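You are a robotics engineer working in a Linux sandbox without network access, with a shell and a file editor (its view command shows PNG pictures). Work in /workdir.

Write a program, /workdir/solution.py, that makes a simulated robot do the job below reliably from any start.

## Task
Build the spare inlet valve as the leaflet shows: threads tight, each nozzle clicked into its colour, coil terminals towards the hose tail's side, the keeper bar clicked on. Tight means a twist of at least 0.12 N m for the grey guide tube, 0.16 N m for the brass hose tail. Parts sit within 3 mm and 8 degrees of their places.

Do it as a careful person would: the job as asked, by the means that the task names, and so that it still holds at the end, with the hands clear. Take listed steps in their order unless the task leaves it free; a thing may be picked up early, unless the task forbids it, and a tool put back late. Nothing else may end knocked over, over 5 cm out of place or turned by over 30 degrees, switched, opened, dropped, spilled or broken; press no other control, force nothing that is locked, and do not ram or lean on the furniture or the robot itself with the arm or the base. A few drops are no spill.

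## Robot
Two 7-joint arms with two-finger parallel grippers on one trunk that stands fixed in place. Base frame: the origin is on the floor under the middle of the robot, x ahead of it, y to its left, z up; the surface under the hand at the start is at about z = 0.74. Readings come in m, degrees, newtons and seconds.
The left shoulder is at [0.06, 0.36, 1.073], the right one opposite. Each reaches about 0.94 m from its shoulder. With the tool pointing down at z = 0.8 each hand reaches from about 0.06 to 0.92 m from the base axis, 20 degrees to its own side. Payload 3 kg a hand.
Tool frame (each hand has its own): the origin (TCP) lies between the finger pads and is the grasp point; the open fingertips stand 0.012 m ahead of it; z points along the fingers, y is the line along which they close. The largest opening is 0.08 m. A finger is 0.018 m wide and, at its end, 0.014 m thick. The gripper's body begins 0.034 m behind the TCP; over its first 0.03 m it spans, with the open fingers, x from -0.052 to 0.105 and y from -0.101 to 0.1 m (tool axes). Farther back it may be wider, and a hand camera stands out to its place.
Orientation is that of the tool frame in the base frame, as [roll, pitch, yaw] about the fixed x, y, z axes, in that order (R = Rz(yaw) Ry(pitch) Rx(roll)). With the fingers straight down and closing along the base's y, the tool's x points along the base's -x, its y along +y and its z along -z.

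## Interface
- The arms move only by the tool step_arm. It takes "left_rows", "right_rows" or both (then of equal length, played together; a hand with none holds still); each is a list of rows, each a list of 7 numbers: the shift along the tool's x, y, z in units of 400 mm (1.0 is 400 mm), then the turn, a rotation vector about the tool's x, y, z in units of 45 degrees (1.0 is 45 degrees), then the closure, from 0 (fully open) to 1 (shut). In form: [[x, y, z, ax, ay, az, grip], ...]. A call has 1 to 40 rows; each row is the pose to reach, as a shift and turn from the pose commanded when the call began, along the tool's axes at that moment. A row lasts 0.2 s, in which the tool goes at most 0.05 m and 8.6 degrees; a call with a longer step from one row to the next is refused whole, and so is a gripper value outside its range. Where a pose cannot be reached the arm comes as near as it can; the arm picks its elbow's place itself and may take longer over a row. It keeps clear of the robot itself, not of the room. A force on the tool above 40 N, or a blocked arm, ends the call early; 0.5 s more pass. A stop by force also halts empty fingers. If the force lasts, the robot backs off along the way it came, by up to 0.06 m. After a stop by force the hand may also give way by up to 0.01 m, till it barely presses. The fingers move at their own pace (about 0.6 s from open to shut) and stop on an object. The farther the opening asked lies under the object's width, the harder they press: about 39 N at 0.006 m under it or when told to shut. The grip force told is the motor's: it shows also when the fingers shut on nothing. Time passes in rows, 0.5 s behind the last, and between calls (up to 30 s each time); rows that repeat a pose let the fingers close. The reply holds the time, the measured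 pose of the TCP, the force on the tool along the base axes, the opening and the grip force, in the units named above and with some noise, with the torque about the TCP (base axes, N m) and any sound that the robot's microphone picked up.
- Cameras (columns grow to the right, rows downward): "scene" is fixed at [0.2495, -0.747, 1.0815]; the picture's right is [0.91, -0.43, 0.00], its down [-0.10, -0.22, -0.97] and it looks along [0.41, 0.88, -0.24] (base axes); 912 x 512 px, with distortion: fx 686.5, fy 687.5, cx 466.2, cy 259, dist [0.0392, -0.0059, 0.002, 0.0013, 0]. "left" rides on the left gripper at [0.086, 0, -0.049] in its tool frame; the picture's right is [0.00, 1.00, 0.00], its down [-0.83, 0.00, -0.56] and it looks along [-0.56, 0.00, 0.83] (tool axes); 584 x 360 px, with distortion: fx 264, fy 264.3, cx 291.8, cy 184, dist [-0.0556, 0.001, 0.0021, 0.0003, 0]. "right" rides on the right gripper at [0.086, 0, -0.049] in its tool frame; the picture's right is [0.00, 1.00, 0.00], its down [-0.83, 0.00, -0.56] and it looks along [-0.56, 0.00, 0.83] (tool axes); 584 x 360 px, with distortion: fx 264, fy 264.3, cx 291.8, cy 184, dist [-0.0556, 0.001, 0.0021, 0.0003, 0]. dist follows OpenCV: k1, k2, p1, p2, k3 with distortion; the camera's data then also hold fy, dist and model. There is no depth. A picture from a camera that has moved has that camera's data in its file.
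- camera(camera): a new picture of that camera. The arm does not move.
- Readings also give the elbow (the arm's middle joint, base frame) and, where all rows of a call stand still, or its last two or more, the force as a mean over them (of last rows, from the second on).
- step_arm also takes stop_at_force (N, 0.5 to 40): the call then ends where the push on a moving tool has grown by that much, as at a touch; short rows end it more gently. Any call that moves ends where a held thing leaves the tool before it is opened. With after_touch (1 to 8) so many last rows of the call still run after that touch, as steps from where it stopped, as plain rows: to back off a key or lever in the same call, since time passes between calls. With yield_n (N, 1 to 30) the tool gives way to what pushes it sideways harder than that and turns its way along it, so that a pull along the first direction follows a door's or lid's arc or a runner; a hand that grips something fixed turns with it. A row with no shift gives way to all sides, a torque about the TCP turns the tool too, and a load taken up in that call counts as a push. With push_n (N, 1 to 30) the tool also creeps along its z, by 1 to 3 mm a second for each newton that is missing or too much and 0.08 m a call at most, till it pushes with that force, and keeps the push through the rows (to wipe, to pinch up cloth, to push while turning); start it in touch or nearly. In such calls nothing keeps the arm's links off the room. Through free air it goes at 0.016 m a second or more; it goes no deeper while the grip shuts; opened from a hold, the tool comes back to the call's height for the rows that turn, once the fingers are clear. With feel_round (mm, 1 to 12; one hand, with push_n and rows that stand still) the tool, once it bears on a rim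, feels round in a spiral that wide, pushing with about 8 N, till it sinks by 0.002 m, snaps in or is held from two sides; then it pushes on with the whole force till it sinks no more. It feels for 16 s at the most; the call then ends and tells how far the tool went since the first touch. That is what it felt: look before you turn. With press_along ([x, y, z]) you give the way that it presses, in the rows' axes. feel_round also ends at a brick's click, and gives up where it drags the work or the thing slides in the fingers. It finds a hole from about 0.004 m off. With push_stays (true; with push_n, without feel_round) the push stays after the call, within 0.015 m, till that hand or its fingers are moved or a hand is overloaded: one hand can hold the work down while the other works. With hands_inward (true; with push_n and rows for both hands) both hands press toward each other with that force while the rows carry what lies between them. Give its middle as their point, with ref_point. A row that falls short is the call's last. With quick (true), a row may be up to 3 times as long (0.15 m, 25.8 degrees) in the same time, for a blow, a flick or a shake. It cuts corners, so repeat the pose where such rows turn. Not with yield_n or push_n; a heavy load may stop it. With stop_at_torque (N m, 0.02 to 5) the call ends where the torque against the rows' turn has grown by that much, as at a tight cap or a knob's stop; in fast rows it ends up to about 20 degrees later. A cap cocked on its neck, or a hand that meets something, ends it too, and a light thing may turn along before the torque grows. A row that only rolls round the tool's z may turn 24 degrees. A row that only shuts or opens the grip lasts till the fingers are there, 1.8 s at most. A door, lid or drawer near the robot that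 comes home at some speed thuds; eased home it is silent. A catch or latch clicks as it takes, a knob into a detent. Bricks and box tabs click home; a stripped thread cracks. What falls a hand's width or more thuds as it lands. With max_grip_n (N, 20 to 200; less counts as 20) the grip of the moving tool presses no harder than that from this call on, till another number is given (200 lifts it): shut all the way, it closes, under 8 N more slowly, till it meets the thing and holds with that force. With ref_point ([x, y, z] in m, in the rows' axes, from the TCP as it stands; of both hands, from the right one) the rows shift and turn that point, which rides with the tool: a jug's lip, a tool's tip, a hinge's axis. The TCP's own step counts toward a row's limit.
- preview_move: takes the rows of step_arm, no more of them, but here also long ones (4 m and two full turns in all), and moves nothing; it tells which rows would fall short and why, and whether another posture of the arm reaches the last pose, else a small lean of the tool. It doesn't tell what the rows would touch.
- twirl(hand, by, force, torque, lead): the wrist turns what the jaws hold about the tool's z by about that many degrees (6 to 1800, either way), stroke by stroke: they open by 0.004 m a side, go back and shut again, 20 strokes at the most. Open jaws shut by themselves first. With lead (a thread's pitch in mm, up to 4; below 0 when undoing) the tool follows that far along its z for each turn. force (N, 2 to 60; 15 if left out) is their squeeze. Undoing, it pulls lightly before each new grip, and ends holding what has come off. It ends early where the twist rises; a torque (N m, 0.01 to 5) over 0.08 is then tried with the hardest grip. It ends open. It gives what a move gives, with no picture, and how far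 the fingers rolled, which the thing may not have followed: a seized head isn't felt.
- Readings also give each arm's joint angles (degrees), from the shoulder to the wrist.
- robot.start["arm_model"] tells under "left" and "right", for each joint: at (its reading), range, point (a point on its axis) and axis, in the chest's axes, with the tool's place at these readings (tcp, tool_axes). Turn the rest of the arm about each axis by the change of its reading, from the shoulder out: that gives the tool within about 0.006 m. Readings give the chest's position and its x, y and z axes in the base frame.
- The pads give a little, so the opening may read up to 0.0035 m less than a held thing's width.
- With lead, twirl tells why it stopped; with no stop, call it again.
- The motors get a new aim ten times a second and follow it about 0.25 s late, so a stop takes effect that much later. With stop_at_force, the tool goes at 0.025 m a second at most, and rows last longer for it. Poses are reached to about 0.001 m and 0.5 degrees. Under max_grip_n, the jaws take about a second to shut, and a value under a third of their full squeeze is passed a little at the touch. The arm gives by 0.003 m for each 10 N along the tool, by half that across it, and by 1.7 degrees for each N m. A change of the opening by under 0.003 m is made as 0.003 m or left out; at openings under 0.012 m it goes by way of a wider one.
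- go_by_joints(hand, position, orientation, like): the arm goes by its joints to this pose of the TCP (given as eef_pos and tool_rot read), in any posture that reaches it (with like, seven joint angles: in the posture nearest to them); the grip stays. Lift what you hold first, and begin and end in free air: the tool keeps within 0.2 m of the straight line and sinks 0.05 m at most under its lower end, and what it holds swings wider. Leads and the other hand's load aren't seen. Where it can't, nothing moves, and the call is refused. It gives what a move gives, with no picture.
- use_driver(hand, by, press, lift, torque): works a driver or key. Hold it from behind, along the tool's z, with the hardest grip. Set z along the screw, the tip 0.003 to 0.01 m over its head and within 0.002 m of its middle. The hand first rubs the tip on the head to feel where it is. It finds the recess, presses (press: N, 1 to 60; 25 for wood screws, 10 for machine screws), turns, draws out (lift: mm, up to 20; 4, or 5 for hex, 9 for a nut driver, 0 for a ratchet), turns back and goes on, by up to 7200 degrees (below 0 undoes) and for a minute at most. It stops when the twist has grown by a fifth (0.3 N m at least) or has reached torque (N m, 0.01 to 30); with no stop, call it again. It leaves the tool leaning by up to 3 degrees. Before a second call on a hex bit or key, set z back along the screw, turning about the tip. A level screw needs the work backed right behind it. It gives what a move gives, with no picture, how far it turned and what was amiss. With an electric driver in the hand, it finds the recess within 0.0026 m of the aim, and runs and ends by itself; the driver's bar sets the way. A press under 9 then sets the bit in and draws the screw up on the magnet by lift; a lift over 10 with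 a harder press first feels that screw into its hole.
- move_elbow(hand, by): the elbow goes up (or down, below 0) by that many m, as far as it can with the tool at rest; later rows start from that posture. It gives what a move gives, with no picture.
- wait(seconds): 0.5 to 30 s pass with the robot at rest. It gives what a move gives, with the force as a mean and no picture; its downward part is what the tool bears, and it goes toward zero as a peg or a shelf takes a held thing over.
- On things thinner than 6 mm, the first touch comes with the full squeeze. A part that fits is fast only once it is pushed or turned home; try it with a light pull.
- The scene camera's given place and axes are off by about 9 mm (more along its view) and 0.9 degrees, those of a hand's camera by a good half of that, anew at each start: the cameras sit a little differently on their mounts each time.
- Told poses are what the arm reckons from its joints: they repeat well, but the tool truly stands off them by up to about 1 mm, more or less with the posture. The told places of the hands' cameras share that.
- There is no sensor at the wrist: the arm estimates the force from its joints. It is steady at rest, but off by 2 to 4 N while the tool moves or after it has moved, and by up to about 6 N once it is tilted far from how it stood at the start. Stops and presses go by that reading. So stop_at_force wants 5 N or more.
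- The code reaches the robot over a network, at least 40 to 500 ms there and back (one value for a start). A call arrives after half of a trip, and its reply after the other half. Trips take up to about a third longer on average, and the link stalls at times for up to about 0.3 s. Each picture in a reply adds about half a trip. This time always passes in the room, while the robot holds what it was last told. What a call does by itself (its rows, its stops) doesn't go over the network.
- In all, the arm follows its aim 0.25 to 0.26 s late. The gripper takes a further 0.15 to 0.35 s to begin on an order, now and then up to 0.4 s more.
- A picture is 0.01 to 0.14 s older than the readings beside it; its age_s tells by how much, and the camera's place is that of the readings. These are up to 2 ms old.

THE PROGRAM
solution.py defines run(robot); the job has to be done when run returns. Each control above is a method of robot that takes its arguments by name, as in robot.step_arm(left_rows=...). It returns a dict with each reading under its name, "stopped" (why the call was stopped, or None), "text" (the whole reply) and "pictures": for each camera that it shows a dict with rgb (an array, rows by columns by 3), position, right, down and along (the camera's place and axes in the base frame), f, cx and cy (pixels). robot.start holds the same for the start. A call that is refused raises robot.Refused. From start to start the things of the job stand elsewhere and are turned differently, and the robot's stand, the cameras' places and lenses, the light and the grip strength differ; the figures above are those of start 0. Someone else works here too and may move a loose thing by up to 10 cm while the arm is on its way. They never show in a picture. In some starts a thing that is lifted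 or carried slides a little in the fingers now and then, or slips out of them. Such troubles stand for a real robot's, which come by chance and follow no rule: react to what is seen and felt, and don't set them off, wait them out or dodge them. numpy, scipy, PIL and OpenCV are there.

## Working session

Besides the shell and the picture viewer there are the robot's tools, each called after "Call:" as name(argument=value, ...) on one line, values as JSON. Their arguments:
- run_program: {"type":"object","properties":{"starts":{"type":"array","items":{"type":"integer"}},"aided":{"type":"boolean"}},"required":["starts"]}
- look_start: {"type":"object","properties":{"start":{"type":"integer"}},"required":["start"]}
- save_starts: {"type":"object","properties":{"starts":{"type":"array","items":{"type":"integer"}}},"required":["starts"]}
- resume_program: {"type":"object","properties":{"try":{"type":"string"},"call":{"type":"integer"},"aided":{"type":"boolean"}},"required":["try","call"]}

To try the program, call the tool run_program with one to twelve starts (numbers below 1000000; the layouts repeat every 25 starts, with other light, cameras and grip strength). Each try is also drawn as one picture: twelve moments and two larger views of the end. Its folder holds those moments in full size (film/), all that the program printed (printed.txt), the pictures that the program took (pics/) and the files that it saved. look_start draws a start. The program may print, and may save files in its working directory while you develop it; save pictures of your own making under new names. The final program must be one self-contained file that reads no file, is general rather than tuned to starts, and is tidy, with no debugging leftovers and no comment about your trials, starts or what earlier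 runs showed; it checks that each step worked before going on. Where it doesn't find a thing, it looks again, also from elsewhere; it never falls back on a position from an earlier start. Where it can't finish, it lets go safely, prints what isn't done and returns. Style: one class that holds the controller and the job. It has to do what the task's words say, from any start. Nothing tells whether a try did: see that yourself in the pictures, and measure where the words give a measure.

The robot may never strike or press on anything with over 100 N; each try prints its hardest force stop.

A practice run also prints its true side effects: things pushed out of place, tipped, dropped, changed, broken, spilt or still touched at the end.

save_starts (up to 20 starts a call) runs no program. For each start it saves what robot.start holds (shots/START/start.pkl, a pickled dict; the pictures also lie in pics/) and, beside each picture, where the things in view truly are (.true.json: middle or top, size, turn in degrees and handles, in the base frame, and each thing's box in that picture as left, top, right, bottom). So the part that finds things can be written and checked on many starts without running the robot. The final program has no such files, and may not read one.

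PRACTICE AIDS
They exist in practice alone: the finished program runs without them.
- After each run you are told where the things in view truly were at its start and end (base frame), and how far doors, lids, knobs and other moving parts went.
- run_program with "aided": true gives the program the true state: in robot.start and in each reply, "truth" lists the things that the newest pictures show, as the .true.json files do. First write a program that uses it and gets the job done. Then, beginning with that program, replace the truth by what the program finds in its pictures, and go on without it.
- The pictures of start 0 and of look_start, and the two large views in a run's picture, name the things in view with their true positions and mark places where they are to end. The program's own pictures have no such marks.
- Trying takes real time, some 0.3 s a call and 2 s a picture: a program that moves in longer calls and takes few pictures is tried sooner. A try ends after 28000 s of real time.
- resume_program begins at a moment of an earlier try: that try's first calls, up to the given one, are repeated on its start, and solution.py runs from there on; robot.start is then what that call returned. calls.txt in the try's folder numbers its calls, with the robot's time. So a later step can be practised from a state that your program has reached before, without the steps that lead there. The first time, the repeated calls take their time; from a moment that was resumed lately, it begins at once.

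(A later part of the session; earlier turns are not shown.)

```bash
cd /workdir; cat dev/p1.py
```

```text
"""Builds the spare inlet valve with two arms and their hand cameras.

Lengths are in millimetres, angles in degrees, and poses are 4 x 4 matrices in the base frame.
A part's own frame has its origin under its foot and z along its axis as it sits in the valve.
The valve's frame has its origin on the mat under the middle of the seats and x towards the inlet.
"""
import contextlib
import itertools
from collections import Counter
from types import SimpleNamespace as Record

import cv2
import numpy as np
from numpy.linalg import inv, norm
from scipy.optimize import least_squares
from scipy.spatial import KDTree
from scipy.spatial.transform import Rotation

DBG=0
X, Y, Z = np.eye(3)
SIDE = {"left": 1, "right": -1}
OTHER = {"left": "right", "right": "left"}


# ---------------------------------------------------------------- poses

def shift(x=0.0, y=0.0, z=0.0):
    pose = np.eye(4)
    pose[:3, 3] = x, y, z
    return pose


def turn(axis, degrees=1.0):
    pose = np.eye(4)
    pose[:3, :3] = cv2.Rodrigues(np.radians(degrees) * np.asarray(axis, float))[0]
    return pose


def carry(pose, points):
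    return np.asarray(points) @ pose[:3, :3].T + pose[:3, 3]


def nudged(pose, step):
    """The pose after a shift (step[:3]) and a turn about its origin (step[3:]), in outer axes."""
    result = turn(step[3:]) @ pose
    result[:3, 3] = pose[:3, 3] + step[:3]
    return result


def offset(start, end):
    """The step that nudges start to end."""
    spin = Rotation.from_matrix(end[:3, :3] @ start[:3, :3].T).as_rotvec(degrees=True)
    return np.r_[end[:3, 3] - start[:3, 3], spin]


def unit(vectors):
    return vectors / (norm(vectors, axis=-1, keepdims=True) + 1e-12)


def bearing(vector):
    return np.degrees(np.arctan2(vector[1], vector[0]))


def angle(a, b):
    return np.degrees(np.arctan2(norm(np.cross(a, b)), np.dot(a, b)))


def wrapped(degrees):
    return (degrees + 180) % 360 - 180


DOWN = turn(Y, 180)


# ---------------------------------------------------------------- shapes

RED, BRICK, ORANGE, YELLOW, GREEN, BLUE, GREY, STEEL, PALE, MAT, DARK = (1 << bit for bit in range(11))
WARM = RED | BRICK | ORANGE | YELLOW
HUES = WARM | GREEN | BLUE
RING = np.array([[np.cos(a), np.sin(a), 0] for a in np.linspace(0, 2 * np.pi, 24, endpoint=False)])


def block(xs, ys, zs, colour=0):
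    low, high = np.sort([xs, ys, zs]).T.astype(float)
    corners = np.array(list(itertools.product(xs, ys, zs)), float)
    return Record(low=low, high=high, radius=0, corners=corners, colour=colour)


def cylinder(radius, zs, colour=0, at=(0, 0), bore=0, floor=-np.inf):
    solid = block((at[0] - radius, at[0] + radius), (at[1] - radius, at[1] + radius), zs, colour)
    solid.radius, solid.at, solid.bore, solid.floor = radius, np.array(at, float), bore, floor
    solid.corners = np.vstack([radius * RING + [*at, z] for z in zs])
    return solid


ROW = (78, 26, -26, -78)
PORT_X, INLET_X = -40, 52
BODY = [block((-15.6, 15.6), (-92.3, 92.3), (0.8, 21.2)),
        cylinder(14.5, (0, 20.7), at=(INLET_X, 0)),
        cylinder(12.9, (20.7, 35.1), at=(INLET_X, 0), bore=10.1, floor=21.6)] + [
    solid for y in ROW for solid in (
        cylinder(13.8, (22.5, 35.2), at=(0, y), bore=10.4, floor=27.8),
        cylinder(2.8, (27.8, 27.9), at=(0, y)),
        cylinder(7.6, (0, 12.5), at=(PORT_X, y)),
        cylinder(8.7, (12.5, 22.2), HUES, at=(PORT_X, y)),
        cylinder(6.3, (22.2, 34), at=(PORT_X, y), bore=4.3, floor=22))]
BOARD = block((-165.5, 105.5), (-310.5, 310.5), (-11, 0))
TABLE_EDGE = -212
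MAT_MIDDLE, MAT_HALF = np.array([-30, 0]), np.array([131, 306.3])
FIXTURES = ([block((-28, 28), (side * 88, side * 110), (0, 12), WARM) for side in (1, -1)]
            + [block((-135, -95), (side * 48, side * 56), (0, 8), WARM) for side in (1, -1)]
            + [block((-135, 40), (-277, -253), (0, 15), WARM)])


def skin_of(shape, pitch=3):
    """Points spread over a shape's surface."""
    points = []
    for solid in shape:
        xs, ys, zs = (np.linspace(low, high, int((high - low) / pitch) + 2)
                      for low, high in zip(solid.low, solid.high))
        if solid.radius:
            points += [radius * RING[::1 + (radius < 7)] + [*solid.at, z] for z in zs
                       for radius in (np.arange(solid.radius, 0, -5) if z in zs[[0, -1]] else [solid.radius])]
        else:
            grid = np.stack(np.meshgrid(xs, ys, zs), -1).reshape(-1, 3)
            points.append(grid[((grid == solid.low) | (grid == solid.high)).any(1)])
    return np.vstack(points)


def kind_of(name, colour, middle, shape, top, foot=(), turns=range(0, 360, 15)):
    """A kind of part.

    It is sought by a colour whose middle lies at a height on its axis. It is gripped at the top height to be
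    fitted, and at one of the foot heights to be handed over. The turns about its axis leave it as it was.
    """
    skin = skin_of(shape, 2)
    return Record(name=name, colour=colour, middle=middle, shape=shape, top=top, foot=foot, turns=turns,
                  skin=skin, size=norm(skin - middle * Z, axis=1).max(), length=skin[:, 2].max())


STRAINER = kind_of("strainer", ORANGE, 13,
                   [cylinder(9.8, (0, 8.5)), cylinder(9.8, (8.5, 12), ORANGE), cylinder(4, (12, 28), ORANGE)],
                   top=28, foot=(3, 0))
TAIL = kind_of("hose tail", YELLOW, 13,
               [cylinder(16.5, (0, 16), YELLOW), cylinder(7.6, (16, 40), YELLOW, bore=5.4)],
               top=33, foot=(7, 3))
PLUNGER = kind_of("plunger", BRICK, 2, [cylinder(9.8, (0, 4.5), BRICK), cylinder(4, (4.5, 27), STEEL)],
                  top=25, foot=(0, -2.5, 2.5))
TUBE = kind_of("guide tube", GREY, 15, [cylinder(17.4, (0, 15), GREY), cylinder(6, (15, 56), GREY)],
               top=47, foot=(7, 2, -2, 14))
NOZZLES = [kind_of(name + " nozzle", colour, 12,
                   [cylinder(3.7, (0, 8.5), colour), cylinder(7.1, (8.5, 19.2), colour),
                    cylinder(6.4, (19.2, 20), colour, bore=2.7, floor=9)],
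                   top=20, foot=(-3, -5))
           for name, colour in (("red", RED), ("yellow", YELLOW), ("green", GREEN), ("blue", BLUE))]
COIL = kind_of("coil", BLUE, 14.5,
               [cylinder(16.4, (0, 29), BLUE, bore=6.8), block((14, 21.8), (-8.7, 8.7), (7.5, 20.5), BLUE),
                block((21.8, 30), (4.3, 5.5), (11, 17), YELLOW), block((21.8, 30), (-5.5, -4.3), (11, 17), YELLOW),
                block((-11.8, -11.7), (-11.5, 11.5), (7.6, 19.8), PALE)],
               top=28, foot=(2, -4), turns=[0])
BAR = kind_of("keeper bar", GREY, 4,
              [block((-11, 11), (-92, 92), (0, 8.5), GREY)] + [cylinder(7.4, (8.5, 8.6), GREY, at=(0, y)) for y in ROW],
              top=9, turns=[0, 180])
KINDS = [BAR, COIL, TUBE, TAIL, STRAINER, PLUNGER, *NOZZLES]


def pads(opening):
    return [block((-9, 9), (side * opening / 2, side * (opening / 2 + 9)), (-5, 9.4)) for side in (1, -1)]


def fingers(opening):
    return [block((-half, half), (side * opening / 2, side * (opening / 2 + thick)), zs) for side in (1, -1)
            for half, thick, zs in ((9.2, 14, (-2, 12.2)), (10, 19, (-14, -2)), (10.5, 27, (-40, -14)))]


def outline(shape, eye):
    """Points on the edges of a shape as seen from the eye, and the way each edge runs there."""
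    points, ways = [], []
    for solid in shape:
        size = solid.high - solid.low
        if solid.radius:
            rims = [(solid.radius, solid.low[2]), (solid.radius, solid.high[2])]
            if solid.bore:
                rims.append((solid.bore, solid.high[2]))
                if solid.floor < solid.low[2]:
                    rims.append((solid.bore, solid.low[2]))
            for radius, z in rims:
                points.append(radius * RING + [*solid.at, z])
                ways.append(np.cross(Z, RING))
            towards = eye[:2] - solid.at
            spread = np.degrees(np.arccos(min(solid.radius / norm(towards), 1)))
            lines = [(turn(Z, bearing(towards) + side * spread)[:3, 0] * solid.radius
                      + [*solid.at, solid.low[2]], 2) for side in (1, -1)]
        else:
            lines = [(corner, k) for corner in solid.corners for k in range(3) if corner[k] == solid.low[k]]
        for start, k in lines:
            count = int(np.clip(size[k] / 2, 0, 16))
            way = np.eye(3)[k]
            points.append(start + np.outer((np.arange(count) + 1) / (count + 1), way * size[k]))
            ways.append(np.tile(way, (count, 1)))
    return np.vstack(points), np.vstack(ways)


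def screened(shape, eye, points, slack=0.15):
    """Which of the points the shape hides from the eye."""
    sight = points - eye + 1e-9

    def between(k, low, high):
        a, b = (low - eye[k]) / sight[:, k], (high - eye[k]) / sight[:, k]
        return np.minimum(a, b), np.maximum(a, b)

    def within(radius, at):
        start = eye[:2] - at
        a, b = (sight[:, :2] ** 2).sum(1), sight[:, :2] @ start
        root = np.sqrt(np.maximum(b * b - a * (start @ start - radius ** 2), 0))
        return (-b - root) / a, (-b + root) / a

    def common(*spans):
        return np.max([span[0] for span in spans], 0), np.min([span[1] for span in spans], 0)

    hidden = np.zeros(len(points), bool)
    for solid in shape:
        if solid.radius:
            spans = [within(solid.radius - slack, solid.at), between(2, solid.low[2], solid.high[2] - slack)]
        else:
            spans = [between(k, solid.low[k] + slack, solid.high[k] - slack) for k in range(3)]
        enter, leave = np.clip(common(*spans), 0, 1)
        hit = leave > enter + 1e-5
        if solid.radius and solid.bore:
            hollow = common(within(solid.bore + slack, solid.at),
                            between(2, solid.floor - slack, solid.high[2] + 1))
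            hit &= (hollow[0] > enter) | (hollow[1] < leave)
        hidden |= hit
    return hidden


# ---------------------------------------------------------------- pictures

def camera_pose(picture):
    pose = shift(*1000 * np.asarray(picture["position"]))
    axes = np.transpose([picture["right"], picture["down"], picture["along"]])
    pose[:3, :3] = Rotation.from_matrix(axes).as_matrix()
    return pose


def straightened(picture):
    """The picture without its distortion, and its camera matrix."""
    lens = np.array([[picture["f"], 0, picture["cx"]], [0, picture["fy"], picture["cy"]], [0, 0, 1]])
    maps = cv2.initUndistortRectifyMap(lens, np.asarray(picture["dist"]), None, lens,
                                       picture["rgb"].shape[1::-1], cv2.CV_32FC1)
    rgb = np.asarray(picture["rgb"], np.float32)
    return cv2.remap(rgb, *maps, cv2.INTER_CUBIC, borderMode=cv2.BORDER_REPLICATE), lens


def table_colour(rgb):
    pixels = rgb[:250].reshape(-1, 3)
    low, high = np.percentile(pixels.sum(1), (85, 98))
    return pixels[(pixels.sum(1) >= low) & (pixels.sum(1) <= high)].mean(0)


def colour_bits(rgb, white):
    """For each pixel, one bit for every colour that it may have."""
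    smooth = np.maximum(cv2.GaussianBlur(rgb, (0, 0), 0.7) / np.float32(white), 0)
    red, green, blue = np.log(smooth + 0.04).transpose(2, 0, 1)
    warm, cool, light = red - green, blue - green, smooth.max(2)
    hue, depth = np.degrees(np.arctan2(cool, warm)), np.hypot(warm, cool)
    tint = light - smooth.min(2)
    inner = (tint > 0.36 * cv2.dilate(tint, np.ones((5, 5)))) | (depth > 0.6)
    tests = {colour: inner & (hue > low) & (hue < high) & (depth > least) for colour, low, high, least in (
        (RED, -8, 20, 0.2), (BRICK, -30, -3, 0.16), (ORANGE, -68, -26, 0.42),
        (YELLOW, -105, -64, 0.2), (GREEN, -160, -120, 0.22), (BLUE, 92, 145, 0.2))}
    near_blue = cv2.dilate(np.uint8(tests[BLUE] & (depth > 0.3)), np.ones((5, 5))) > 0
    tests[RED] |= tests[BRICK] & (cv2.dilate(np.uint8(tests[RED] & (depth > 0.7)), np.ones((7, 7))) > 0)
    tests[GREY] = ((cool > np.interp(light, (0.2, 0.3, 0.6), (-0.04, 0, 0.042))) & (warm > -0.11) & (depth < 0.22)
                   & ~near_blue)
    tests[STEEL] = (abs(cool) < 0.08) & (abs(warm) < 0.09) & (light < 0.55)
    tests[PALE] = (depth < 0.14) & (warm > -0.1) & (light > 0.3)
    tests[MAT] = (warm < -0.11) & (warm > -0.45) & (cool < 0.06) & (cool > -0.25) & (light < 0.6)
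    tests[DARK] = smooth[..., 0] < 0.5 * cv2.dilate(smooth[..., 0], np.ones((31, 31)))
    return sum(test * np.uint16(colour) for colour, test in tests.items())


def eye_of(view):
    return view.tool @ view.mount


def projection(view):
    return view.lens @ inv(eye_of(view))[:3]


def project(view, points):
    matrix = projection(view)
    image = np.asarray(points) @ matrix[:, :3].T + matrix[:, 3]
    return image[..., :2] / np.maximum(image[..., 2:], 5)


def on_plane(view, pixels, height):
    """Where the sight lines through the pixels meet a level plane."""
    eye = eye_of(view)
    sight = np.c_[pixels, np.ones(len(pixels))] @ (eye[:3, :3] @ inv(view.lens)).T
    return eye[:3, 3] + sight * (height - eye[2, 3]) / np.minimum(sight[:, 2:], -0.05)


def paint(canvas, view, shape, pose, value, grow=0):
    for solid in shape:
        hull = cv2.convexHull(np.int32(np.round(project(view, carry(pose, solid.corners)))))
        cv2.fillConvexPoly(canvas, hull, value)
        if grow:
            cv2.polylines(canvas, [hull], True, value, 2 * grow)


def open_pixels(view, things=(), grow=2):
    """The pixels that show neither the fingers nor any of the things."""
    clear = np.ones(view.rgb.shape[:2], np.uint8)
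    for shape, pose in [(fingers(view.opening), view.tool), *things]:
        paint(clear, view, shape, pose, 0, grow)
    return clear


def edge_offsets(view, pixels, normals, reach):
    """How far along each normal the nearest clear edge lies, and how clear it is."""
    steps = np.arange(-reach - 1, reach + 1.01, 0.25)
    profile = 0
    for aside in (-0.7, 0, 0.7):
        spots = (pixels + aside * normals[:, ::-1] * [1, -1])[:, None] + steps[:, None] * normals[:, None]
        profile = profile + cv2.remap(view.smooth, np.float32(spots), None, cv2.INTER_CUBIC) / 3
    slope, steps = norm(profile[:, 4:] - profile[:, :-4], axis=2), steps[3:-3]
    before, here, after = slope[:, :-2], slope[:, 1:-1], slope[:, 2:]
    merit = ((here >= before) & (here > after)) * here * np.exp(-0.8 * (steps / reach) ** 2)
    best = np.arange(len(pixels)), merit.argmax(1)
    bend = np.minimum(before[best] - 2 * here[best] + after[best], -1e-6)
    found = steps[best[1]] + np.clip(0.125 * (before[best] - after[best]) / bend, -0.25, 0.25)
    return found, (merit[best] > 0) * np.clip((here[best] - 3) / 10, 0, 1)


def in_sight(view, points, screens):
    """Which of the points are in the picture and hidden by none of the screens."""
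    eye, pixels = eye_of(view)[:3, 3], project(view, points)
    keep = ((pixels > 6) & (pixels < np.subtract(view.rgb.shape[1::-1], 7))).all(1)
    for screen, at in screens:
        keep[keep] = ~screened(screen, carry(inv(at), eye), carry(inv(at), points[keep]))
    return keep


def edge_terms(view, shape, pose, screens, reach):
< truncated lines 346-515 >
...im, rim:-rim][main] & kind.colour), main.sum()
    return scores * cell ** 2, areas[:, 0] / np.maximum(areas[:, 1], 60 / cell ** 2)


def share_covered(kind, pose, windows):
    """The area by which the pictures bear a part's colours out, and which share of the part that is."""
    scores, shares = cover(kind, [pose], windows, kind.size / 60)
    return scores[0, 0], shares[0]


def attitudes(kind):
    """The ways in which a part may stand, lean or lie."""
    if kind is BAR:
        return [turn(Z, yaw) for yaw in range(-90, 90, 6)]
    tilts, spins = ((0, 25, 90), range(0, 360, 45)) if kind is COIL else ((0, 25, 75, 90, 105, 120, 180), [0])
    return [turn(Z, yaw) @ turn(Y, tilt) @ turn(Z, spin) for tilt in tilts
            for yaw in (range(0, 360, 30 if kind is not COIL else 45) if tilt % 180 else [0]) for spin in spins]


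def headroom(points, board):
    """How far the lowest of the points stands above the ground."""
    return (points[:, 2] - ground_at(board, points)).min()


def footing(kind, pose, board):
    """From 1 for a part that rests on the ground to 0 for one far above or below it."""
    if carry(inv(board), middle_of(kind, pose))[0] < TABLE_EDGE:
        return 0
    gap = headroom(carry(pose, kind.skin), board)
    return 0.8 + 0.2 / (1 + (gap / 3) ** 2) if gap > 0 else 1 / (1 + (gap / 8) ** 2)


def search_pose(kind, spot, windows, board):
    """The few poses near a spot in which a part's shape best covers its colours in the pictures."""
    down = shift(z=-kind.middle)

    def best_of(poses, cells, reach, count):
        cell = kind.size / cells
        steps = np.linspace(-reach, reach, 2 * min(int(reach / cell), 12) + 1)
        moves = np.array(list(itertools.product(steps, steps, steps[abs(steps) < 14])))
        scores = cover(kind, np.array(poses) @ down, windows, cell, moves)[0]
        poses = [shift(*moves[row.argmax()]) @ pose for pose, row in zip(poses, scores)]
        merits = [row.max() * footing(kind, pose @ down, board) for pose, row in zip(poses, scores)]
        return [poses[k] for k in np.argsort(merits)[::-1][:count]]

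    found = []
    for pose in best_of([shift(*spot) @ attitude for attitude in attitudes(kind)], 18,
                        kind.size * (1 if kind is BAR else 0.5), 3):
        for degrees, cells in ((14, 24), (7, 32)):
            axes = [Z / 3] if kind is BAR else pose[:3, :3].T[:2 + (kind is COIL)]
            tips = itertools.product((0, -degrees, degrees), repeat=len(axes))
            pose, = best_of([nudged(pose, np.r_[0, 0, 0, np.dot(tip, axes)]) for tip in tips],
                            cells, kind.size * degrees / 70, 1)
        found.append(pose @ down)
    return found


def locate(kind, pose, views, things, slips, doubt, tool):
    """Finds a held part, starting from some slides along the tool's x and z and some swings between the pads.

    Returns the pose and the share of the part that its colours bear out.
    """
    windows = [window(view, things, middle_of(kind, pose), kind.colour) for view in views]
    sights, pivot, best = sights_of(views, things), tool @ shift(z=6), Record(merit=-np.inf)
    for x, z, swing in sorted(itertools.product(*slips), key=norm):
        start = pivot @ shift(x, 0, z) @ turn(Y, swing) @ inv(pivot) @ pose
        if best.merit < 0 or share_covered(kind, start, windows)[1] > 0.7 * best.share:
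            fit, support = refine(kind.shape, start, sights, doubt, (3, 2.5, 2, 1.5, 1.5, 1.5), pivot)
            share = share_covered(kind, fit, windows)[1]
            slip = offset(pivot, fit @ inv(pose) @ pivot)
            merit = (0.2 + support - 0.004 * norm(slip)) * share
            if DBG>1: print('   ', x, z, swing, offset(inv(tool) @ pose, inv(tool) @ fit)[[0, 2, 4]], round(share, 2), round(support, 2), round(merit, 3))
            if merit > best.merit:
                best = Record(merit=merit, pose=fit, share=share, support=support)
    if DBG: locate.support = best.support
    return best.pose, best.share


LEVELS = np.array([-5, 2, 8, 15, 25, 35, 45])
CELLS = np.stack(np.meshgrid(LEVELS, np.arange(-480, 480, 2), np.arange(-230, 300, 2), indexing="ij")[::-1], -1,
                 dtype=np.float32)


def colour_cloud(views, things, board, colour):
    """Which cells over the table most pictures show in a colour that none of the things explains."""
    seen, found = np.zeros((2, *CELLS.shape[:3]), np.uint8)
    rows, columns = np.float32(np.indices(CELLS.shape[1:3]))
    for view in views:
        shown = np.uint8(view.bits & colour > 0) & open_pixels(view, mimics(things, colour))
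        marked = open_pixels(view, things) + 2 * shown
        for k, corner in enumerate(CELLS[:, 0, 0]):
            matrix = projection(view) @ board @ np.c_[[2, 0, 0, 0], [0, 2, 0, 0], [*corner, 1]]
            layer = cv2.warpPerspective(marked, matrix, rows.shape[::-1], flags=cv2.WARP_INVERSE_MAP)
            a, b, c = np.float32(matrix[2])
            layer *= abs(a * columns + b * rows + c - 215) < 215
            seen[k] += layer > 0
            found[k] += layer > 1
    return (found >= 2) & (found >= 0.66 * seen)


def ground_at(board, points):
    """The height of the mat or the table under each point."""
    spots = carry(inv(board), points)[..., :2]
    on_board = ((spots >= BOARD.low[:2]) & (spots <= BOARD.high[:2])).all(-1)
    return board[2, 3] + np.where(on_board, 0, BOARD.low[2])


def middle_of(kind, pose):
    return carry(pose, kind.middle * Z)


def tilt_of(pose):
    return angle(pose[:3, 2], Z)


def best_windows(views, things, point, colour, count=4):
    """The nearest views that have the point in plain sight, each with its clear pixels."""
    chosen = []
    for view in sorted(views, key=lambda view: norm(eye_of(view)[:3, 3] - point)):
        column, row = np.int32(project(view, point))
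        if 8 < column < view.rgb.shape[1] - 8 and 8 < row < view.rgb.shape[0] - 8 and len(chosen) < count:
            clear = window(view, things, point, colour)[1]
            if clear[row - 6:row + 7, column - 6:column + 7].mean() > 0.5:
                chosen.append((view, clear))
    return chosen


def spun(kind, pose):
    """Poses to start a fit from. A coil gets several, since one of its terminals passes for the other."""
    return [pose @ turn(Z, degrees) for degrees in ((0, -11, 11, -22, 22) if kind is COIL else [0])]


def settle(kind, pose, windows, things, board):
    """Fits a rough pose to the edges, and sets it on the ground if it is near that."""
    sights = sights_of([view for view, _ in windows], things)
    pose, support = refine(kind.shape, pose, sights, [2, 2, 2, 8, 8, 8], (3, 2.5, 2, 1.5, 1.5, 1.5))
    if kind is COIL and tilt_of(pose) > 120:
        pose = pose @ COIL_OVER
    height = ground_at(board, pose[:3, 3]) if kind is not BAR else pose[2, 3]
    height = min((height, board[2, 3]), key=lambda level: abs(level - pose[2, 3]))
    if tilt_of(pose) < 18 and abs(height - pose[2, 3]) < 4.5:
        standing = shift(*middle_of(kind, pose)[:2], height) @ turn(Z, bearing(pose[:3, 0]))
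        standing = refine(kind.shape, standing, sights, [2, 2, 0.1, 1e-3, 1e-3, 8], (3, 2.5, 2, 1.5, 1.5, 1.5))
        if tilt_of(pose) < 8 or standing[1] > 0.85 * support:
            return standing
    gap = headroom(carry(pose, kind.skin), board)
    return (shift(z=-gap) @ pose if -2.5 < gap < 1.5 else pose), support


def identify(kinds, spot, windows, things, board, guesses=()):
    """The part that best explains the pictures of a spot, or None."""
    best = None
    for kind in kinds if len(windows) > 1 else []:
        rough = search_pose(kind, spot, windows, board) + list(guesses)
        if kind is PLUNGER:
            rough.append(rough[0] @ shift(z=kind.shape[0].high[2]) @ turn(X, 180))
        for pose in rough:
            if share_covered(kind, pose, windows)[1] > 0.45:
                pose, support = max((settle(kind, start, windows, things, board) for start in spun(kind, pose)),
                                    key=lambda fit: fit[1])
                area, share = share_covered(kind, pose, windows)
                merit = area * (0.2 + support) * footing(kind, pose, board)
                if DBG>1: print('    ',kind.name,round(area),round(share,2),round(support,2),round(footing(kind,pose,board),2),round(tilt_of(pose)),round(bearing(pose[:,2])))
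                if share > 0.6 and support > 0.2 and merit > (best.merit if best else 0):
                    best = Record(kind=kind, pose=pose, seat=None, moves=0, merit=merit, share=share, support=support)
    return best


def find_parts(views, things, board):
    """The parts on the table, other than the known things."""
    things, parts = list(things), []
    for colour in dict.fromkeys(kind.colour for kind in KINDS):
        cloud, blanks = colour_cloud(views, things, board, colour), 0
        while blanks < 6:
            mass = cv2.GaussianBlur(np.float32(cloud.sum(0)), (0, 0), 3)
            peak = np.unravel_index(mass.argmax(), mass.shape)
            if mass[peak] < 0.12:
                break
            near = norm(CELLS[0, ..., :2] - CELLS[0][peak][:2], axis=-1) < 14
            spot = carry(board, CELLS[cloud & near].mean(0))
            part = identify([kind for kind in KINDS if kind.colour == colour], spot,
                            best_windows(views, things, spot, colour), things, board)
            if DBG: print(colour, mass[peak].round(2), spot.round(), part and (part.kind.name, "%.2f %.2f"%(part.share,part.support)))
            cloud &= ~near
            if part and not any(distance(other.kind.shape, carry(inv(other.pose), middle_of(part.kind, part.pose))) < 0
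                                for other in parts):
                parts.append(part)
                things.append((part.kind.shape, part.pose))
                cloud &= colour_cloud(views, things, board, colour)
            else:
                blanks += 1
    return parts


def distance(shape, points):
    """How far each point lies outside a shape."""
    gaps = []
    for solid in shape:
        beyond = np.maximum(solid.low - points, points - solid.high)
        if solid.radius:
            beyond = np.stack([norm(points[..., :2] - solid.at, axis=-1) - solid.radius, beyond[..., 2]], -1)
        gaps.append(norm(np.maximum(beyond, 0), axis=-1) + np.minimum(beyond.max(-1), 0))
    return np.min(gaps, 0)


COIL_OVER = shift(z=29) @ turn(X, 180)
LEAFLET = [block((0, 6), (-216, 216), (0, 310), HUES | GREY)]
LEAFLET_LEAN = 30
LEAFLET_DARK = [(-54, 41), (-72, 41), (-102, 41), (-132, 41), (-152, 41), (-102, 71),
                (141, 76), (128, 79), (116, 66), (102, 72), (90, 58), (76, 65), (63, 50)]
LEAFLET_LIGHT = [(-35, 41), (-172, 41), (-70, 64), (-135, 64), (-72, 20), (-102, 20), (-132, 20),
                 (166, 72), (38, 52), (70, 80), (130, 22), (105, 88), (20, 40)]


def find_leaflet(views, board):
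    """The leaflet's pose behind the mat, from the two dark drawings along its foot, or None."""
    marks = np.array([(0, y, z) for y, z in LEAFLET_DARK + LEAFLET_LIGHT])
    wanted = np.float32([1] * len(LEAFLET_DARK) + [-1] * len(LEAFLET_LIGHT))
    feet = np.array([(x, y, BOARD.low[2]) for x in range(120, 250, 4) for y in range(-180, 180, 5)])
    darkness = [cv2.GaussianBlur(np.float32(view.bits & DARK > 0), (0, 0), 2) * open_pixels(view) for view in views]
    best, found = 6, None
    for yaw in range(-18, 19, 2):
        attitude = turn(Z, yaw) @ turn(Y, LEAFLET_LEAN)
        points = carry(board, feet[:, None] + carry(attitude, marks))
        scores = sum(cv2.remap(dark, np.float32(project(view, points)), None, cv2.INTER_NEAREST) @ wanted
                     for view, dark in zip(views, darkness))
        if scores.max() > best:
            best, found = scores.max(), board @ shift(*feet[scores.argmax()]) @ attitude
    if DBG: print('leaflet', best)
    return found


def port_nozzles(views, body):
    """The kinds of nozzle in the order of the ports, from the colours of the ports' collars."""
    collars, sights = [solid for solid in BODY if solid.colour], sights_of(views, [(BODY, body)])
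    votes = np.array([[share_shown([collar], body, kind.colour, sights) for kind in NOZZLES] for collar in collars])
    if DBG: print(votes.diagonal(), np.sort(votes)[:, -2])
    return [NOZZLES[k] for k in max(itertools.permutations(range(4)), key=lambda order: votes[range(4), order].sum())]


def share_shown(shape, pose, colour, sights):
    """The share of a shape's visible points that some (view, screens) pairs show in a colour."""
    points, hits = carry(pose, skin_of([solid for solid in shape if solid.colour & colour], 2)), []
    for view, screens in sights:
        columns, rows = np.int32(np.round(project(view, points[in_sight(view, points, [(shape, pose), *screens])]))).T
        hits += list(view.bits[rows, columns] & colour > 0)
    return sum(hits) / max(len(hits), 1)


def rise_of(points, before, after):
    """How far the points have risen from one view to the next."""
    def colours(view, spots):
        return cv2.remap(view.smooth, np.float32(project(view, spots))[None], None, cv2.INTER_LINEAR)

    return min(np.arange(0, 7, 0.5),
               key=lambda rise: abs(colours(after, points + rise * Z) - colours(before, points)).mean())


def hidden_share(part, things, eye):
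    """The share of a part that the things hide from the eye."""
    points = carry(part.pose, part.kind.skin[::7])
    return np.any([screened(shape, carry(inv(pose), eye), carry(inv(pose), points)) for shape, pose in things], 0).mean()


def label_vote(view, pose):
    """How much better a coil's label reads the right way up than upside down, or 0 if it doesn't show."""
    if angle(carry(inv(pose), eye_of(view)[:3, 3])[:2] @ np.eye(2, 3), -X) > 45:
        return 0
    ink = np.zeros((44, 72), np.float32)
    for word, left, right, top in (("230", 9, 42, 2), ("V", 48, 63, 2), ("50", 9, 31, 25), ("Hz", 37, 62, 25)):
        glyphs = cv2.putText(np.zeros((80, 200), np.uint8), word, (5, 60), cv2.FONT_HERSHEY_SIMPLEX, 2, 255, 7)
        x, y, width, height = cv2.boundingRect(glyphs)
        ink[top:top + 15, left:right] = cv2.resize(glyphs[y:y + height, x:x + width], (right - left, 15),
                                                   interpolation=cv2.INTER_AREA)
    label = (16.5 * np.array([turn(Z, degrees)[:3, 0] for degrees in np.linspace(135, 225, 104)])
             + np.linspace(22, 7.5, 58)[:, None, None] * Z)
    light = cv2.remap(view.rgb, np.float32(project(view, carry(pose, label))), None, cv2.INTER_CUBIC).sum(2)
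    light = np.log(np.maximum(light, np.percentile(light[8:-8, 20:-20], 2)).clip(0) + 10)
    light, text = (cv2.GaussianBlur(image, (0, 0), blur) - cv2.GaussianBlur(image, (0, 0), 6)
                   for image, blur in ((light, 0.5), (-ink, 1.8)))
    upright, over = (cv2.matchTemplate(light, way, cv2.TM_CCOEFF_NORMED).max() for way in (text, cv2.flip(text, -1)))
    return upright - over if max(upright, over) > 0.5 else 0
```

```bash
cd /workdir; sed -n 344,517p dev/p1.py
```

```text
def edge_terms(view, shape, pose, screens, reach):
    """A shape's visible edge points, with the pull that the picture has on each.

    Returns the points, the pixels that each moves per millimetre, its offset and its weight.
    """
    points, ways = outline(shape, carry(inv(pose), eye_of(view)[:3, 3]))
    points, ways = carry(pose, points), ways @ pose[:3, :3].T
    keep = in_sight(view, points, [(shape, pose), *screens])
    points, ways, pixels = points[keep], ways[keep], project(view, points[keep])
    if not len(points):
        return points, points, np.zeros(0), np.zeros(0)
    normals = (project(view, points + 0.1 * ways) - pixels)[:, ::-1] * [1, -1]
    normals /= norm(normals, axis=1, keepdims=True) + 1e-12
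    pulls = np.transpose([((project(view, points + 0.01 * axis) - pixels) * normals).sum(1) * 100
                          for axis in np.eye(3)])
    offsets, weights = edge_offsets(view, pixels, normals, reach)
    return points, pulls, offsets, weights / (1 + (offsets / (0.3 * reach)) ** 2)


def levers(points, pulls, origin):
    """Pixels per step of nudged() for points that turn about the origin."""
    return np.c_[pulls, np.radians(np.cross(points - origin, pulls))]


def rough_board(views, height):
    """The valve's frame from the smallest rectangle round the mat."""
    spots = []
    for view in views:
        mat = cv2.morphologyEx(np.uint8(view.bits & MAT > 0) & open_pixels(view, grow=10),
                               cv2.MORPH_OPEN, np.ones((7, 7)))
        contours = [c[:, 0] for c in cv2.findContours(mat, cv2.RETR_EXTERNAL, cv2.CHAIN_APPROX_NONE)[0]]
        if contours:
            spots.append(on_plane(view, max(contours, key=cv2.contourArea), height)[:, :2])
    if not spots:
        return None
    middle, size, yaw = cv2.minAreaRect(np.float32(np.vstack(spots)))
    if abs(min(size) - 2 * MAT_HALF[0]) > 60 or abs(max(size) - 2 * MAT_HALF[1]) > 90:
        return None
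    yaw = (yaw + 90 * (size[0] > size[1]) + 90) % 180 - 90
    return shift(*middle, height) @ turn(Z, yaw) @ shift(*-MAT_MIDDLE)


def calibrate_on_mat(views, board):
    """Moves one camera's mount until the mat's border is a true rectangle in all of its views."""
    mount, told = views[0].mount, views[0].mount.copy()

    def beyond(view, pixels, frame):
        spots = carry(inv(frame), on_plane(view, pixels, frame[2, 3]))[:, :2]
        return (abs(spots - MAT_MIDDLE) - MAT_HALF).max(1)

    borders = []
    for view in views:
        mat = cv2.morphologyEx(np.uint8(view.bits & MAT > 0), cv2.MORPH_OPEN, np.ones((3, 3)))
        contours = cv2.findContours(mat, cv2.RETR_EXTERNAL, cv2.CHAIN_APPROX_NONE)[0]
        pixels = np.vstack([c[::3, 0] for c in contours if len(c) > 150] or [np.zeros((0, 2), int)])
        clear = cv2.erode(open_pixels(view, grow=14), np.ones((5, 5)), borderValue=0)
        borders.append(pixels[(clear[pixels[:, 1], pixels[:, 0]] > 0) & (abs(beyond(view, pixels, board)) < 30)])

    grains = [abs(beyond(view, pixels + [1, 0], board) - beyond(view, pixels, board)
                  + 1j * (beyond(view, pixels + [0, 1], board) - beyond(view, pixels, board))) + 0.1
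              for view, pixels in zip(views, borders)]

    def placed(values):
        mount[:] = nudged(told, values[:6])
        return nudged(board, np.r_[values[6:8], 0, 0, 0, values[8]])

    def misfit(values):
        frame = placed(values)
        misses = [beyond(view, pixels, frame) / grain + values[9]
                  for view, pixels, grain in zip(views, borders, grains)]
        return np.concatenate(misses + [values[:6] / [10, 10, 10, 1, 1, 1]])

    values = np.zeros(10)
    for scale in (8, 2, 0.7):
        values = least_squares(misfit, values, loss="cauchy", f_scale=scale).x
    if DBG: print(values[9])
    return placed(values)


def calibrate_on_body(views, body, reaches=(6, 5, 4, 3, 3, 2, 2, 2, 1.5, 1.5, 1.5)):
    """Refines one camera's mount and the body's pose on the edges of the body and the finger pads."""
    mount = views[0].mount
    damping = np.diag([0.5] * 3 + [5] * 3 + [0.5] * 3 + [1e9, 1e9, 5])
    for reach in reaches:
        slopes, offsets, weights = [], [], []
        for view in views:
            jaws = [(fingers(view.opening), view.tool)]
            for shape, pose, screens in ((BODY, body, jaws), (pads(view.opening), view.tool, [])):
                points, pulls, found, trust = edge_terms(view, shape, pose, screens, reach)
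                own = -levers(carry(inv(view.tool), points), pulls @ view.tool[:3, :3], mount[:3, 3])
                slopes.append(np.c_[own, levers(points, pulls, body[:3, 3]) * (shape is BODY)])
                offsets.append(found)
                weights.append(trust * (1 if shape is BODY else 0.3))
        slopes, offsets, weights = np.vstack(slopes), np.concatenate(offsets), np.concatenate(weights)
        step = np.linalg.solve(slopes.T @ (slopes * weights[:, None]) + damping, slopes.T @ (weights * offsets))
        mount[:] = nudged(mount, step[:6])
        body = nudged(body, step[6:])
    return body, weights.mean()


def refine(shape, guess, sights, doubt, reaches=(2.5, 2, 1.5, 1.5, 1.5), frame=None):
    """Fits a pose to the edges in some (view, screens) pairs, within a doubt along and about a frame's axes.

    Returns the pose and how well the edges bear it out, from 0 to 1.
    """
    moved = frame = shift(*guess[:3, 3]) if frame is None else frame
    axes = np.kron(np.eye(2), frame[:3, :3])
    pose, stiffness = guess, axes / np.square(doubt) @ axes.T
    for reach in reaches:
        points, pulls, offsets, weights = map(np.concatenate, zip(*[
            edge_terms(view, shape, pose, screens, reach) for view, screens in sights]))
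        if len(points) < 12:
            return pose, 0.0
        slopes = levers(points, pulls, moved[:3, 3])
        moved = nudged(moved, np.linalg.solve(slopes.T @ (slopes * weights[:, None]) + stiffness,
                                              slopes.T @ (weights * offsets) - stiffness @ offset(frame, moved)))
        pose = moved @ inv(frame) @ guess
    return pose, weights.mean()


def sights_of(views, things):
    return [(view, [(fingers(view.opening), view.tool), *things]) for view in views]


def mimics(things, colour):
    """The solids among the things that could be taken for something of a colour."""
    return [([solid], pose) for shape, pose in things for solid in shape
            if solid.colour & (WARM if colour & WARM else colour)]


def window(view, things, point, colour):
    """A view, with the pixels in which none of the things hides or mimics something of a colour at a point."""
    ends = np.array([point, point + 5 * unit(eye_of(view)[:3, 3] - point)])
    nearer = [([solid], pose) for shape, pose in things for solid in shape
              if np.diff(distance([solid], carry(inv(pose), ends))) < 0]
    return view, open_pixels(view, nearer + mimics(things, colour), grow=1)


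def cover(kind, poses, windows, cell, moves=np.zeros((1, 3))):
    """How well a shape covers its colours in some (view, clear pixels) pairs.

    Returns the right less the wrong area for each pose and each move of it, and the whole area for each pose.
    """
    shape, poses = [solid for solid in kind.shape if solid.colour], np.asarray(poses)
    turns, places = poses[:, :3, :3].transpose(0, 2, 1), poses[:, None, :3, 3]
    middles = np.array([(solid.low + solid.high) / 2 for solid in shape]) @ turns + places
    middle = middles.mean((0, 1))
    colours = np.array(list({solid.colour for solid in shape}), np.uint16)
    weights = np.where(colours == kind.colour, 1, 0.6)
    scores, areas = np.zeros((len(poses), len(moves))), np.zeros((len(poses), 2))
    for view, clear in windows:
        eye = eye_of(view)
        zoom = max((middle - eye[:3, 3]) @ eye[:3, 2], 30) / view.lens[0, 0] / cell
        outlines = [zoom * project(view, solid.corners @ turns + places) for solid in shape]
        every = np.concatenate(outlines, 1).reshape(-1, 2)
        low = every.min(0)
        size = np.minimum(np.ptp(every, axis=0), 250).astype(int) + 2
        slides = zoom * (project(view, middle + moves) - project(view, middle))
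        rim = int(min(abs(slides).max(), 100)) + 1
        crop = np.c_[np.eye(2) * zoom, rim - low], tuple(size + 2 * rim)
        bits, seen = (cv2.warpAffine(layer, *crop, flags=cv2.INTER_NEAREST) for layer in (view.bits, clear))
        gains = np.float32(np.where(bits[..., None] & colours, weights, -0.6 * weights) * seen[..., None])
        for n, order in enumerate(np.argsort(-norm(middles - eye[:3, 3], axis=2))):
            canvas = np.zeros(size[::-1], np.uint16)
            for k in order:
                hull = cv2.convexHull(np.int32(8 * (outlines[k][n] - low)))
                cv2.fillConvexPoly(canvas, hull, shape[k].colour, cv2.LINE_8, 3)
            matches = cv2.matchTemplate(gains, np.float32(canvas[..., None] == colours), cv2.TM_CCORR)
            scores[n] += cv2.remap(matches, np.float32(slides + rim)[None], None, cv2.INTER_LINEAR)[0]
            main = (canvas == kind.colour) & (seen[rim:-rim, rim:-rim] > 0)
            areas[n] += np.count_nonzero(bits[rim:-rim, rim:-rim][main] & kind.colour), main.sum()
    return scores * cell ** 2, areas[:, 0] / np.maximum(areas[:, 1], 60 / cell ** 2)
```

```bash
cd /workdir; cat dev/p2.py
```

```text
# ---------------------------------------------------------------- reach and room

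SHOULDER = np.array([60, 360, 1073])
HAND = [block((-27, 27), (-103, 103), (-50, -33)), block((-33, 33), (-103, 103), (-105, -50)),
        block((-54, -25), (-25, 25), (-95, -48)), block((25, 66), (-15, 15), (-100, -52)),
        block((66, 107), (-22, 22), (-85, -39)), block((-48, 48), (-48, 48), (-260, -105))]
HAND_SKIN, LEAFLET_SKIN = skin_of(HAND, 9), skin_of(LEAFLET, 9) - 3 * X
BODY_SKIN, BOARD_SKIN = skin_of(BODY), skin_of([BOARD])
FIXED_SKIN = np.vstack([skin_of(FIXTURES),
                        BOARD_SKIN[((BOARD_SKIN == BOARD.low) | (BOARD_SKIN == BOARD.high))[:, :2].any(1)]])
PAD = 2.2
SPINS = np.array([turn(Z, degrees) for degrees in range(0, 360, 15)])
FINE_SPINS = np.array([*SPINS, *(turn(Z, half + more) for half in (0, 180) for more in (-10, -5, 5, 10))])
LEANS = np.array([0, -5, 5, -10, 10, -15, 15, -22, 22, -30, 30])
ATTITUDES = np.array([turn(Z, yaw) @ turn(Y, pitch) @ turn(X, roll) @ DOWN for yaw in range(0, 360, 10)
                      for pitch in (0, -8, 8, *range(-35, -14, 4), *range(15, 36, 4)) for roll in (0, -7, 7, -14, 14)])


def across(vectors, axes):
    """The unit vectors at right angles to the axes that come nearest to the vectors."""
    return unit(vectors - (vectors * axes).sum(-1, keepdims=True) * axes)


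def posture(hand, tools):
    """For each tool pose, roughly: the span from shoulder to wrist, the wrist's bend and its roll from mid-range."""
    tools = np.asarray(tools)
    along = tools[..., :3, 2]
    flange = tools[..., :3, 3] - 207 * along - SHOULDER * [1, SIDE[hand], 1]
    hinge = level = unit(np.cross(Z, flange))
    for _ in range(3):
        wrist = flange - 88 * unit(np.cross(along, hinge))
        span = norm(wrist, axis=-1, keepdims=True)
        dip = np.radians(12) + np.arccos(np.minimum((span ** 2 + 393 ** 2 - 327 ** 2) / (2 * 393 * span), 1))
        forearm = np.cos(dip) * unit(wrist) + np.sin(dip) * across(-Z, unit(wrist))
        hinge = np.cross(forearm, along)
        bend = np.arctan2(np.minimum(3 * (hinge * level).sum(-1), norm(hinge, axis=-1)), (forearm * along).sum(-1))
        hinge *= np.sign(bend)[..., None]
    x, y, _ = np.moveaxis((hinge[..., None] * tools[..., :3, :3]).sum(-2), -1, 0)
    return span[..., 0], np.degrees(bend), wrapped(45 - SIDE[hand] * np.degrees(np.arctan2(x, y)))


def strain(hand, tools):
    """For each tool pose, a cost that grows near the arm's limits and is infinite beyond them."""
    span, bend, roll = posture(hand, tools)
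    excess = np.maximum([(span - 690) / 12, (22 - bend) / 8, (abs(roll) - 90) / 35], 0)
    return np.where((span < 715) & (bend > 4) & (abs(roll) < 150), (excess ** 2).sum(0), np.inf)


def gap_to(points, shape, tool):
    """The least gap, up to 10 mm, between the points and a shape that rides on the tool."""
    local = (points - tool[:3, 3]) @ tool[:3, :3]
    local = local[local[:, 2] < 22]
    least = 10
    for solid in shape:
        near = local[(abs(local[:, 0] - (solid.low[0] + solid.high[0]) / 2) < (solid.high[0] - solid.low[0]) / 2 + 10)
                     & (local[:, 2] < solid.high[2] + 10)]
        least = distance([solid], near).min(initial=least)
    return least


def crowding(tool, opening, points, board):
    """A cost that grows as the gripper comes near the points or the ground, and is infinite where it touches."""
    shape = fingers(opening) + HAND
    if headroom(carry(tool, corners_of(shape)), board) < 0.4:
        return np.inf
    gap = gap_to(points, shape, tool)
    return max(6 - gap, 0) ** 2 / 4 if gap > 1 else np.inf


def grasps(heights, pitches, spins):
    """Tool poses in a part's frame that close square to its axis, each with a cost.

    At pitch 0 the tool comes from the part's top; at 90 from its side, with the camera towards the foot.
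    """
    poses = [spins @ shift(z=height) @ turn(Y, -pitch) @ DOWN @ shift(z=-PAD)
             for height in heights for pitch in pitches]
    return np.concatenate(poses), np.repeat(np.arange(len(heights)), len(pitches) * len(spins)) * 1.0


def leaning(hand, point, degrees):
    """The turn that leans an upright tool at the point back towards its shoulder."""
    return turn(unit(np.cross(point - SHOULDER * [1, SIDE[hand], 1], Z)), degrees)


def rough_grasps(part):
    """Tool poses in a part's frame that close on it any way round, each with a cost."""
    attitudes, poses, costs = turn(Z, bearing(part.pose[:3, 2])) @ ATTITUDES, [], []
    for share, aside in itertools.product(np.linspace(0, 1, 9), (0, -4, 4, -8, 8)):
        spot = carry(part.pose, share * part.kind.length * Z)
        tools = inv(part.pose) @ shift(*spot) @ attitudes @ shift(aside, 0, -PAD)
        askew = np.degrees(np.arcsin(np.minimum(abs(tools[:, 2, 1]), 1)))
        poses.append(tools)
        costs.append(np.minimum(askew, 95 - askew) / 6 + abs(aside) / 4 + abs(share - 0.5) * 4)
    return np.concatenate(poses), np.concatenate(costs)


def bite(kind, grasp):
    """The width of the part between the pads, the middle of that width and the length on which both pads bear."""
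    local = carry(inv(grasp), kind.skin)
    local = local[(abs(local[:, 0]) < 9) & (local[:, 2] > -6) & (local[:, 2] < 12)]
    if not len(local):
        return 0, 0, 0
    ys = local[:, 1]
    bearing_on = [local[(edge < 0.6) & (local[:, 2] < 9.6), ::2] for edge in (ys - ys.min(), ys.max() - ys)]
    return np.ptp(ys), (ys.min() + ys.max()) / 2, min(norm(np.ptp(spots, axis=0)) if len(spots) else 0
                                                      for spots in bearing_on)


def fits_part(kind, grasp, width):
    """Whether the gripper touches nothing of the part but its grip."""
    return gap_to(kind.skin, fingers(width + 4) + HAND, grasp) > 1.1


def slant(tools):
    """The angle between each tool's axis and straight down."""
    return np.degrees(np.arccos(np.clip(-tools[..., 2, 2], -1, 1)))


def corners_of(shape):
    return np.vstack([solid.corners for solid in shape])


def lowest(shape, pose):
    return carry(pose, corners_of(shape))[:, 2].min()


def meeting_attitude(giver, giving, taking):
    """How to turn a part so that the two grasps on it face each other, each leaning in from its own side."""
    apart = unit(giving[:3, 2] - taking[:3, 2])
    down = across(giving[:3, 2] + taking[:3, 2] + (giving[:3, 0] + taking[:3, 0]) / 4, apart)
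    attitude = np.eye(4)
    inward = -SIDE[giver] * Y
    attitude[:3, :3] = np.transpose([inward, -Z, np.cross(inward, -Z)]) @ [apart, down, np.cross(apart, down)]
    return attitude


def glide(hand, start, end, pace, turning=8):
    """Poses from start to end, at most a pace apart, that roll the way round which the last joint allows."""
    swing = unit(np.cross(start[:3, 2], end[:3, 2])) * angle(start[:3, 2], end[:3, 2])
    rest = bearing((inv(turn(swing) @ start) @ end)[:3, 0])
    ways = []
    for roll in sorted((rest, rest - 360, rest + 360), key=abs):
        count = int(max(norm(end[:3, 3] - start[:3, 3]) / pace, np.hypot(norm(swing), roll) / turning)) + 1
        ways.append([nudged(start @ turn(Z, share * roll), share * np.r_[end[:3, 3] - start[:3, 3], swing])
                     for share in np.arange(1, count + 1) / count])
        if abs(np.diff(posture(hand, [start] + ways[-1])[2])).max() < 120:
            return ways[-1]
    return ways[0]


def thinned(poses, pace):
    """As few of the poses as keep each step within the pace and 8 degrees."""
    kept = [poses[0]]
    for pose, following in zip(poses[1:], poses[2:]):
        step = offset(kept[-1], following)
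        if norm(step[:3]) > pace or norm(step[3:]) > 8.2:
            kept.append(pose)
    return kept + [poses[-1]]


def cells_of(points):
    return tuple(np.clip((points[..., k] - low) / 2, 0, 649).astype(int) for k, low in enumerate((100, -650)))


def relief(points, margin):
    """A map of the heights that keep a margin from the table and from the points on it."""
    heights = np.full((650, 650), points[:, 2].min(), np.float32)
    np.maximum.at(heights, cells_of(points), points[:, 2])
    return cv2.dilate(heights, cv2.getStructuringElement(cv2.MORPH_ELLIPSE, (margin + 1, margin + 1))) + margin


def lifts(heights, poses, skin):
    """How far each pose has to rise for a skin that rides on it to clear the map of heights."""
    clouds = (carry(np.float32(pose), skin) for pose in poses)
    return np.array([(heights[cells_of(points)] - points[:, 2]).max() for points in clouds])


def gripper_skin(opening):
    return np.float32(np.vstack([skin_of(fingers(opening), 5), HAND_SKIN]))


def risk(board, points):
    """How bad a fall from each point would be: worse from higher up and near the table's edge."""
    x, _, z = carry(inv(board), points).T
    return np.maximum(z + 11, 0) * (1 + 3 * np.exp((TABLE_EDGE - x) / 60))


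def course(hand, start, goal, heights, skin, board, hug):
    """Poses over the heights from above the start to above the goal, on the lowest of some bowed ways."""
    straight = np.array([start] + glide(hand, start, goal, 4, 2))
    shares = np.linspace(0, np.pi, len(straight))[:, None]
    aside, best = np.cross(Z, goal[:3, 3] - start[:3, 3]), (np.inf, straight)
    for bow, wave in itertools.product((0, 0.12, -0.12, 0.25, -0.25, 0.4, -0.4), (0, 0.12, -0.12) if hug else [0]):
        poses = straight.copy()
        poses[:, :3, 3] += (bow * np.sin(shares) + wave * np.sin(2 * shares)) * aside
        way = np.r_[0, np.cumsum(np.maximum(norm(np.diff(poses[:, :2, 3], axis=0), axis=1), 2))]
        rise = lifts(heights, poses, skin)
        rise[[0, -1]] = np.maximum(rise[[0, -1]], 0)
        levels = poses[:, 2, 3] + (rise if hug else np.maximum(rise, 0))
        poses[:, 2, 3] = (levels - np.maximum(abs(way - way[:, None]) - 4, 0)).max(1)
        cost = way[-1] * ((risk(board, poses[:, :3, 3]) + 2 * np.minimum(strain(hand, poses), 200)).mean() + 10)
        best = min(best, (cost, poses), key=lambda option: option[0])
    return list(best[1])
```

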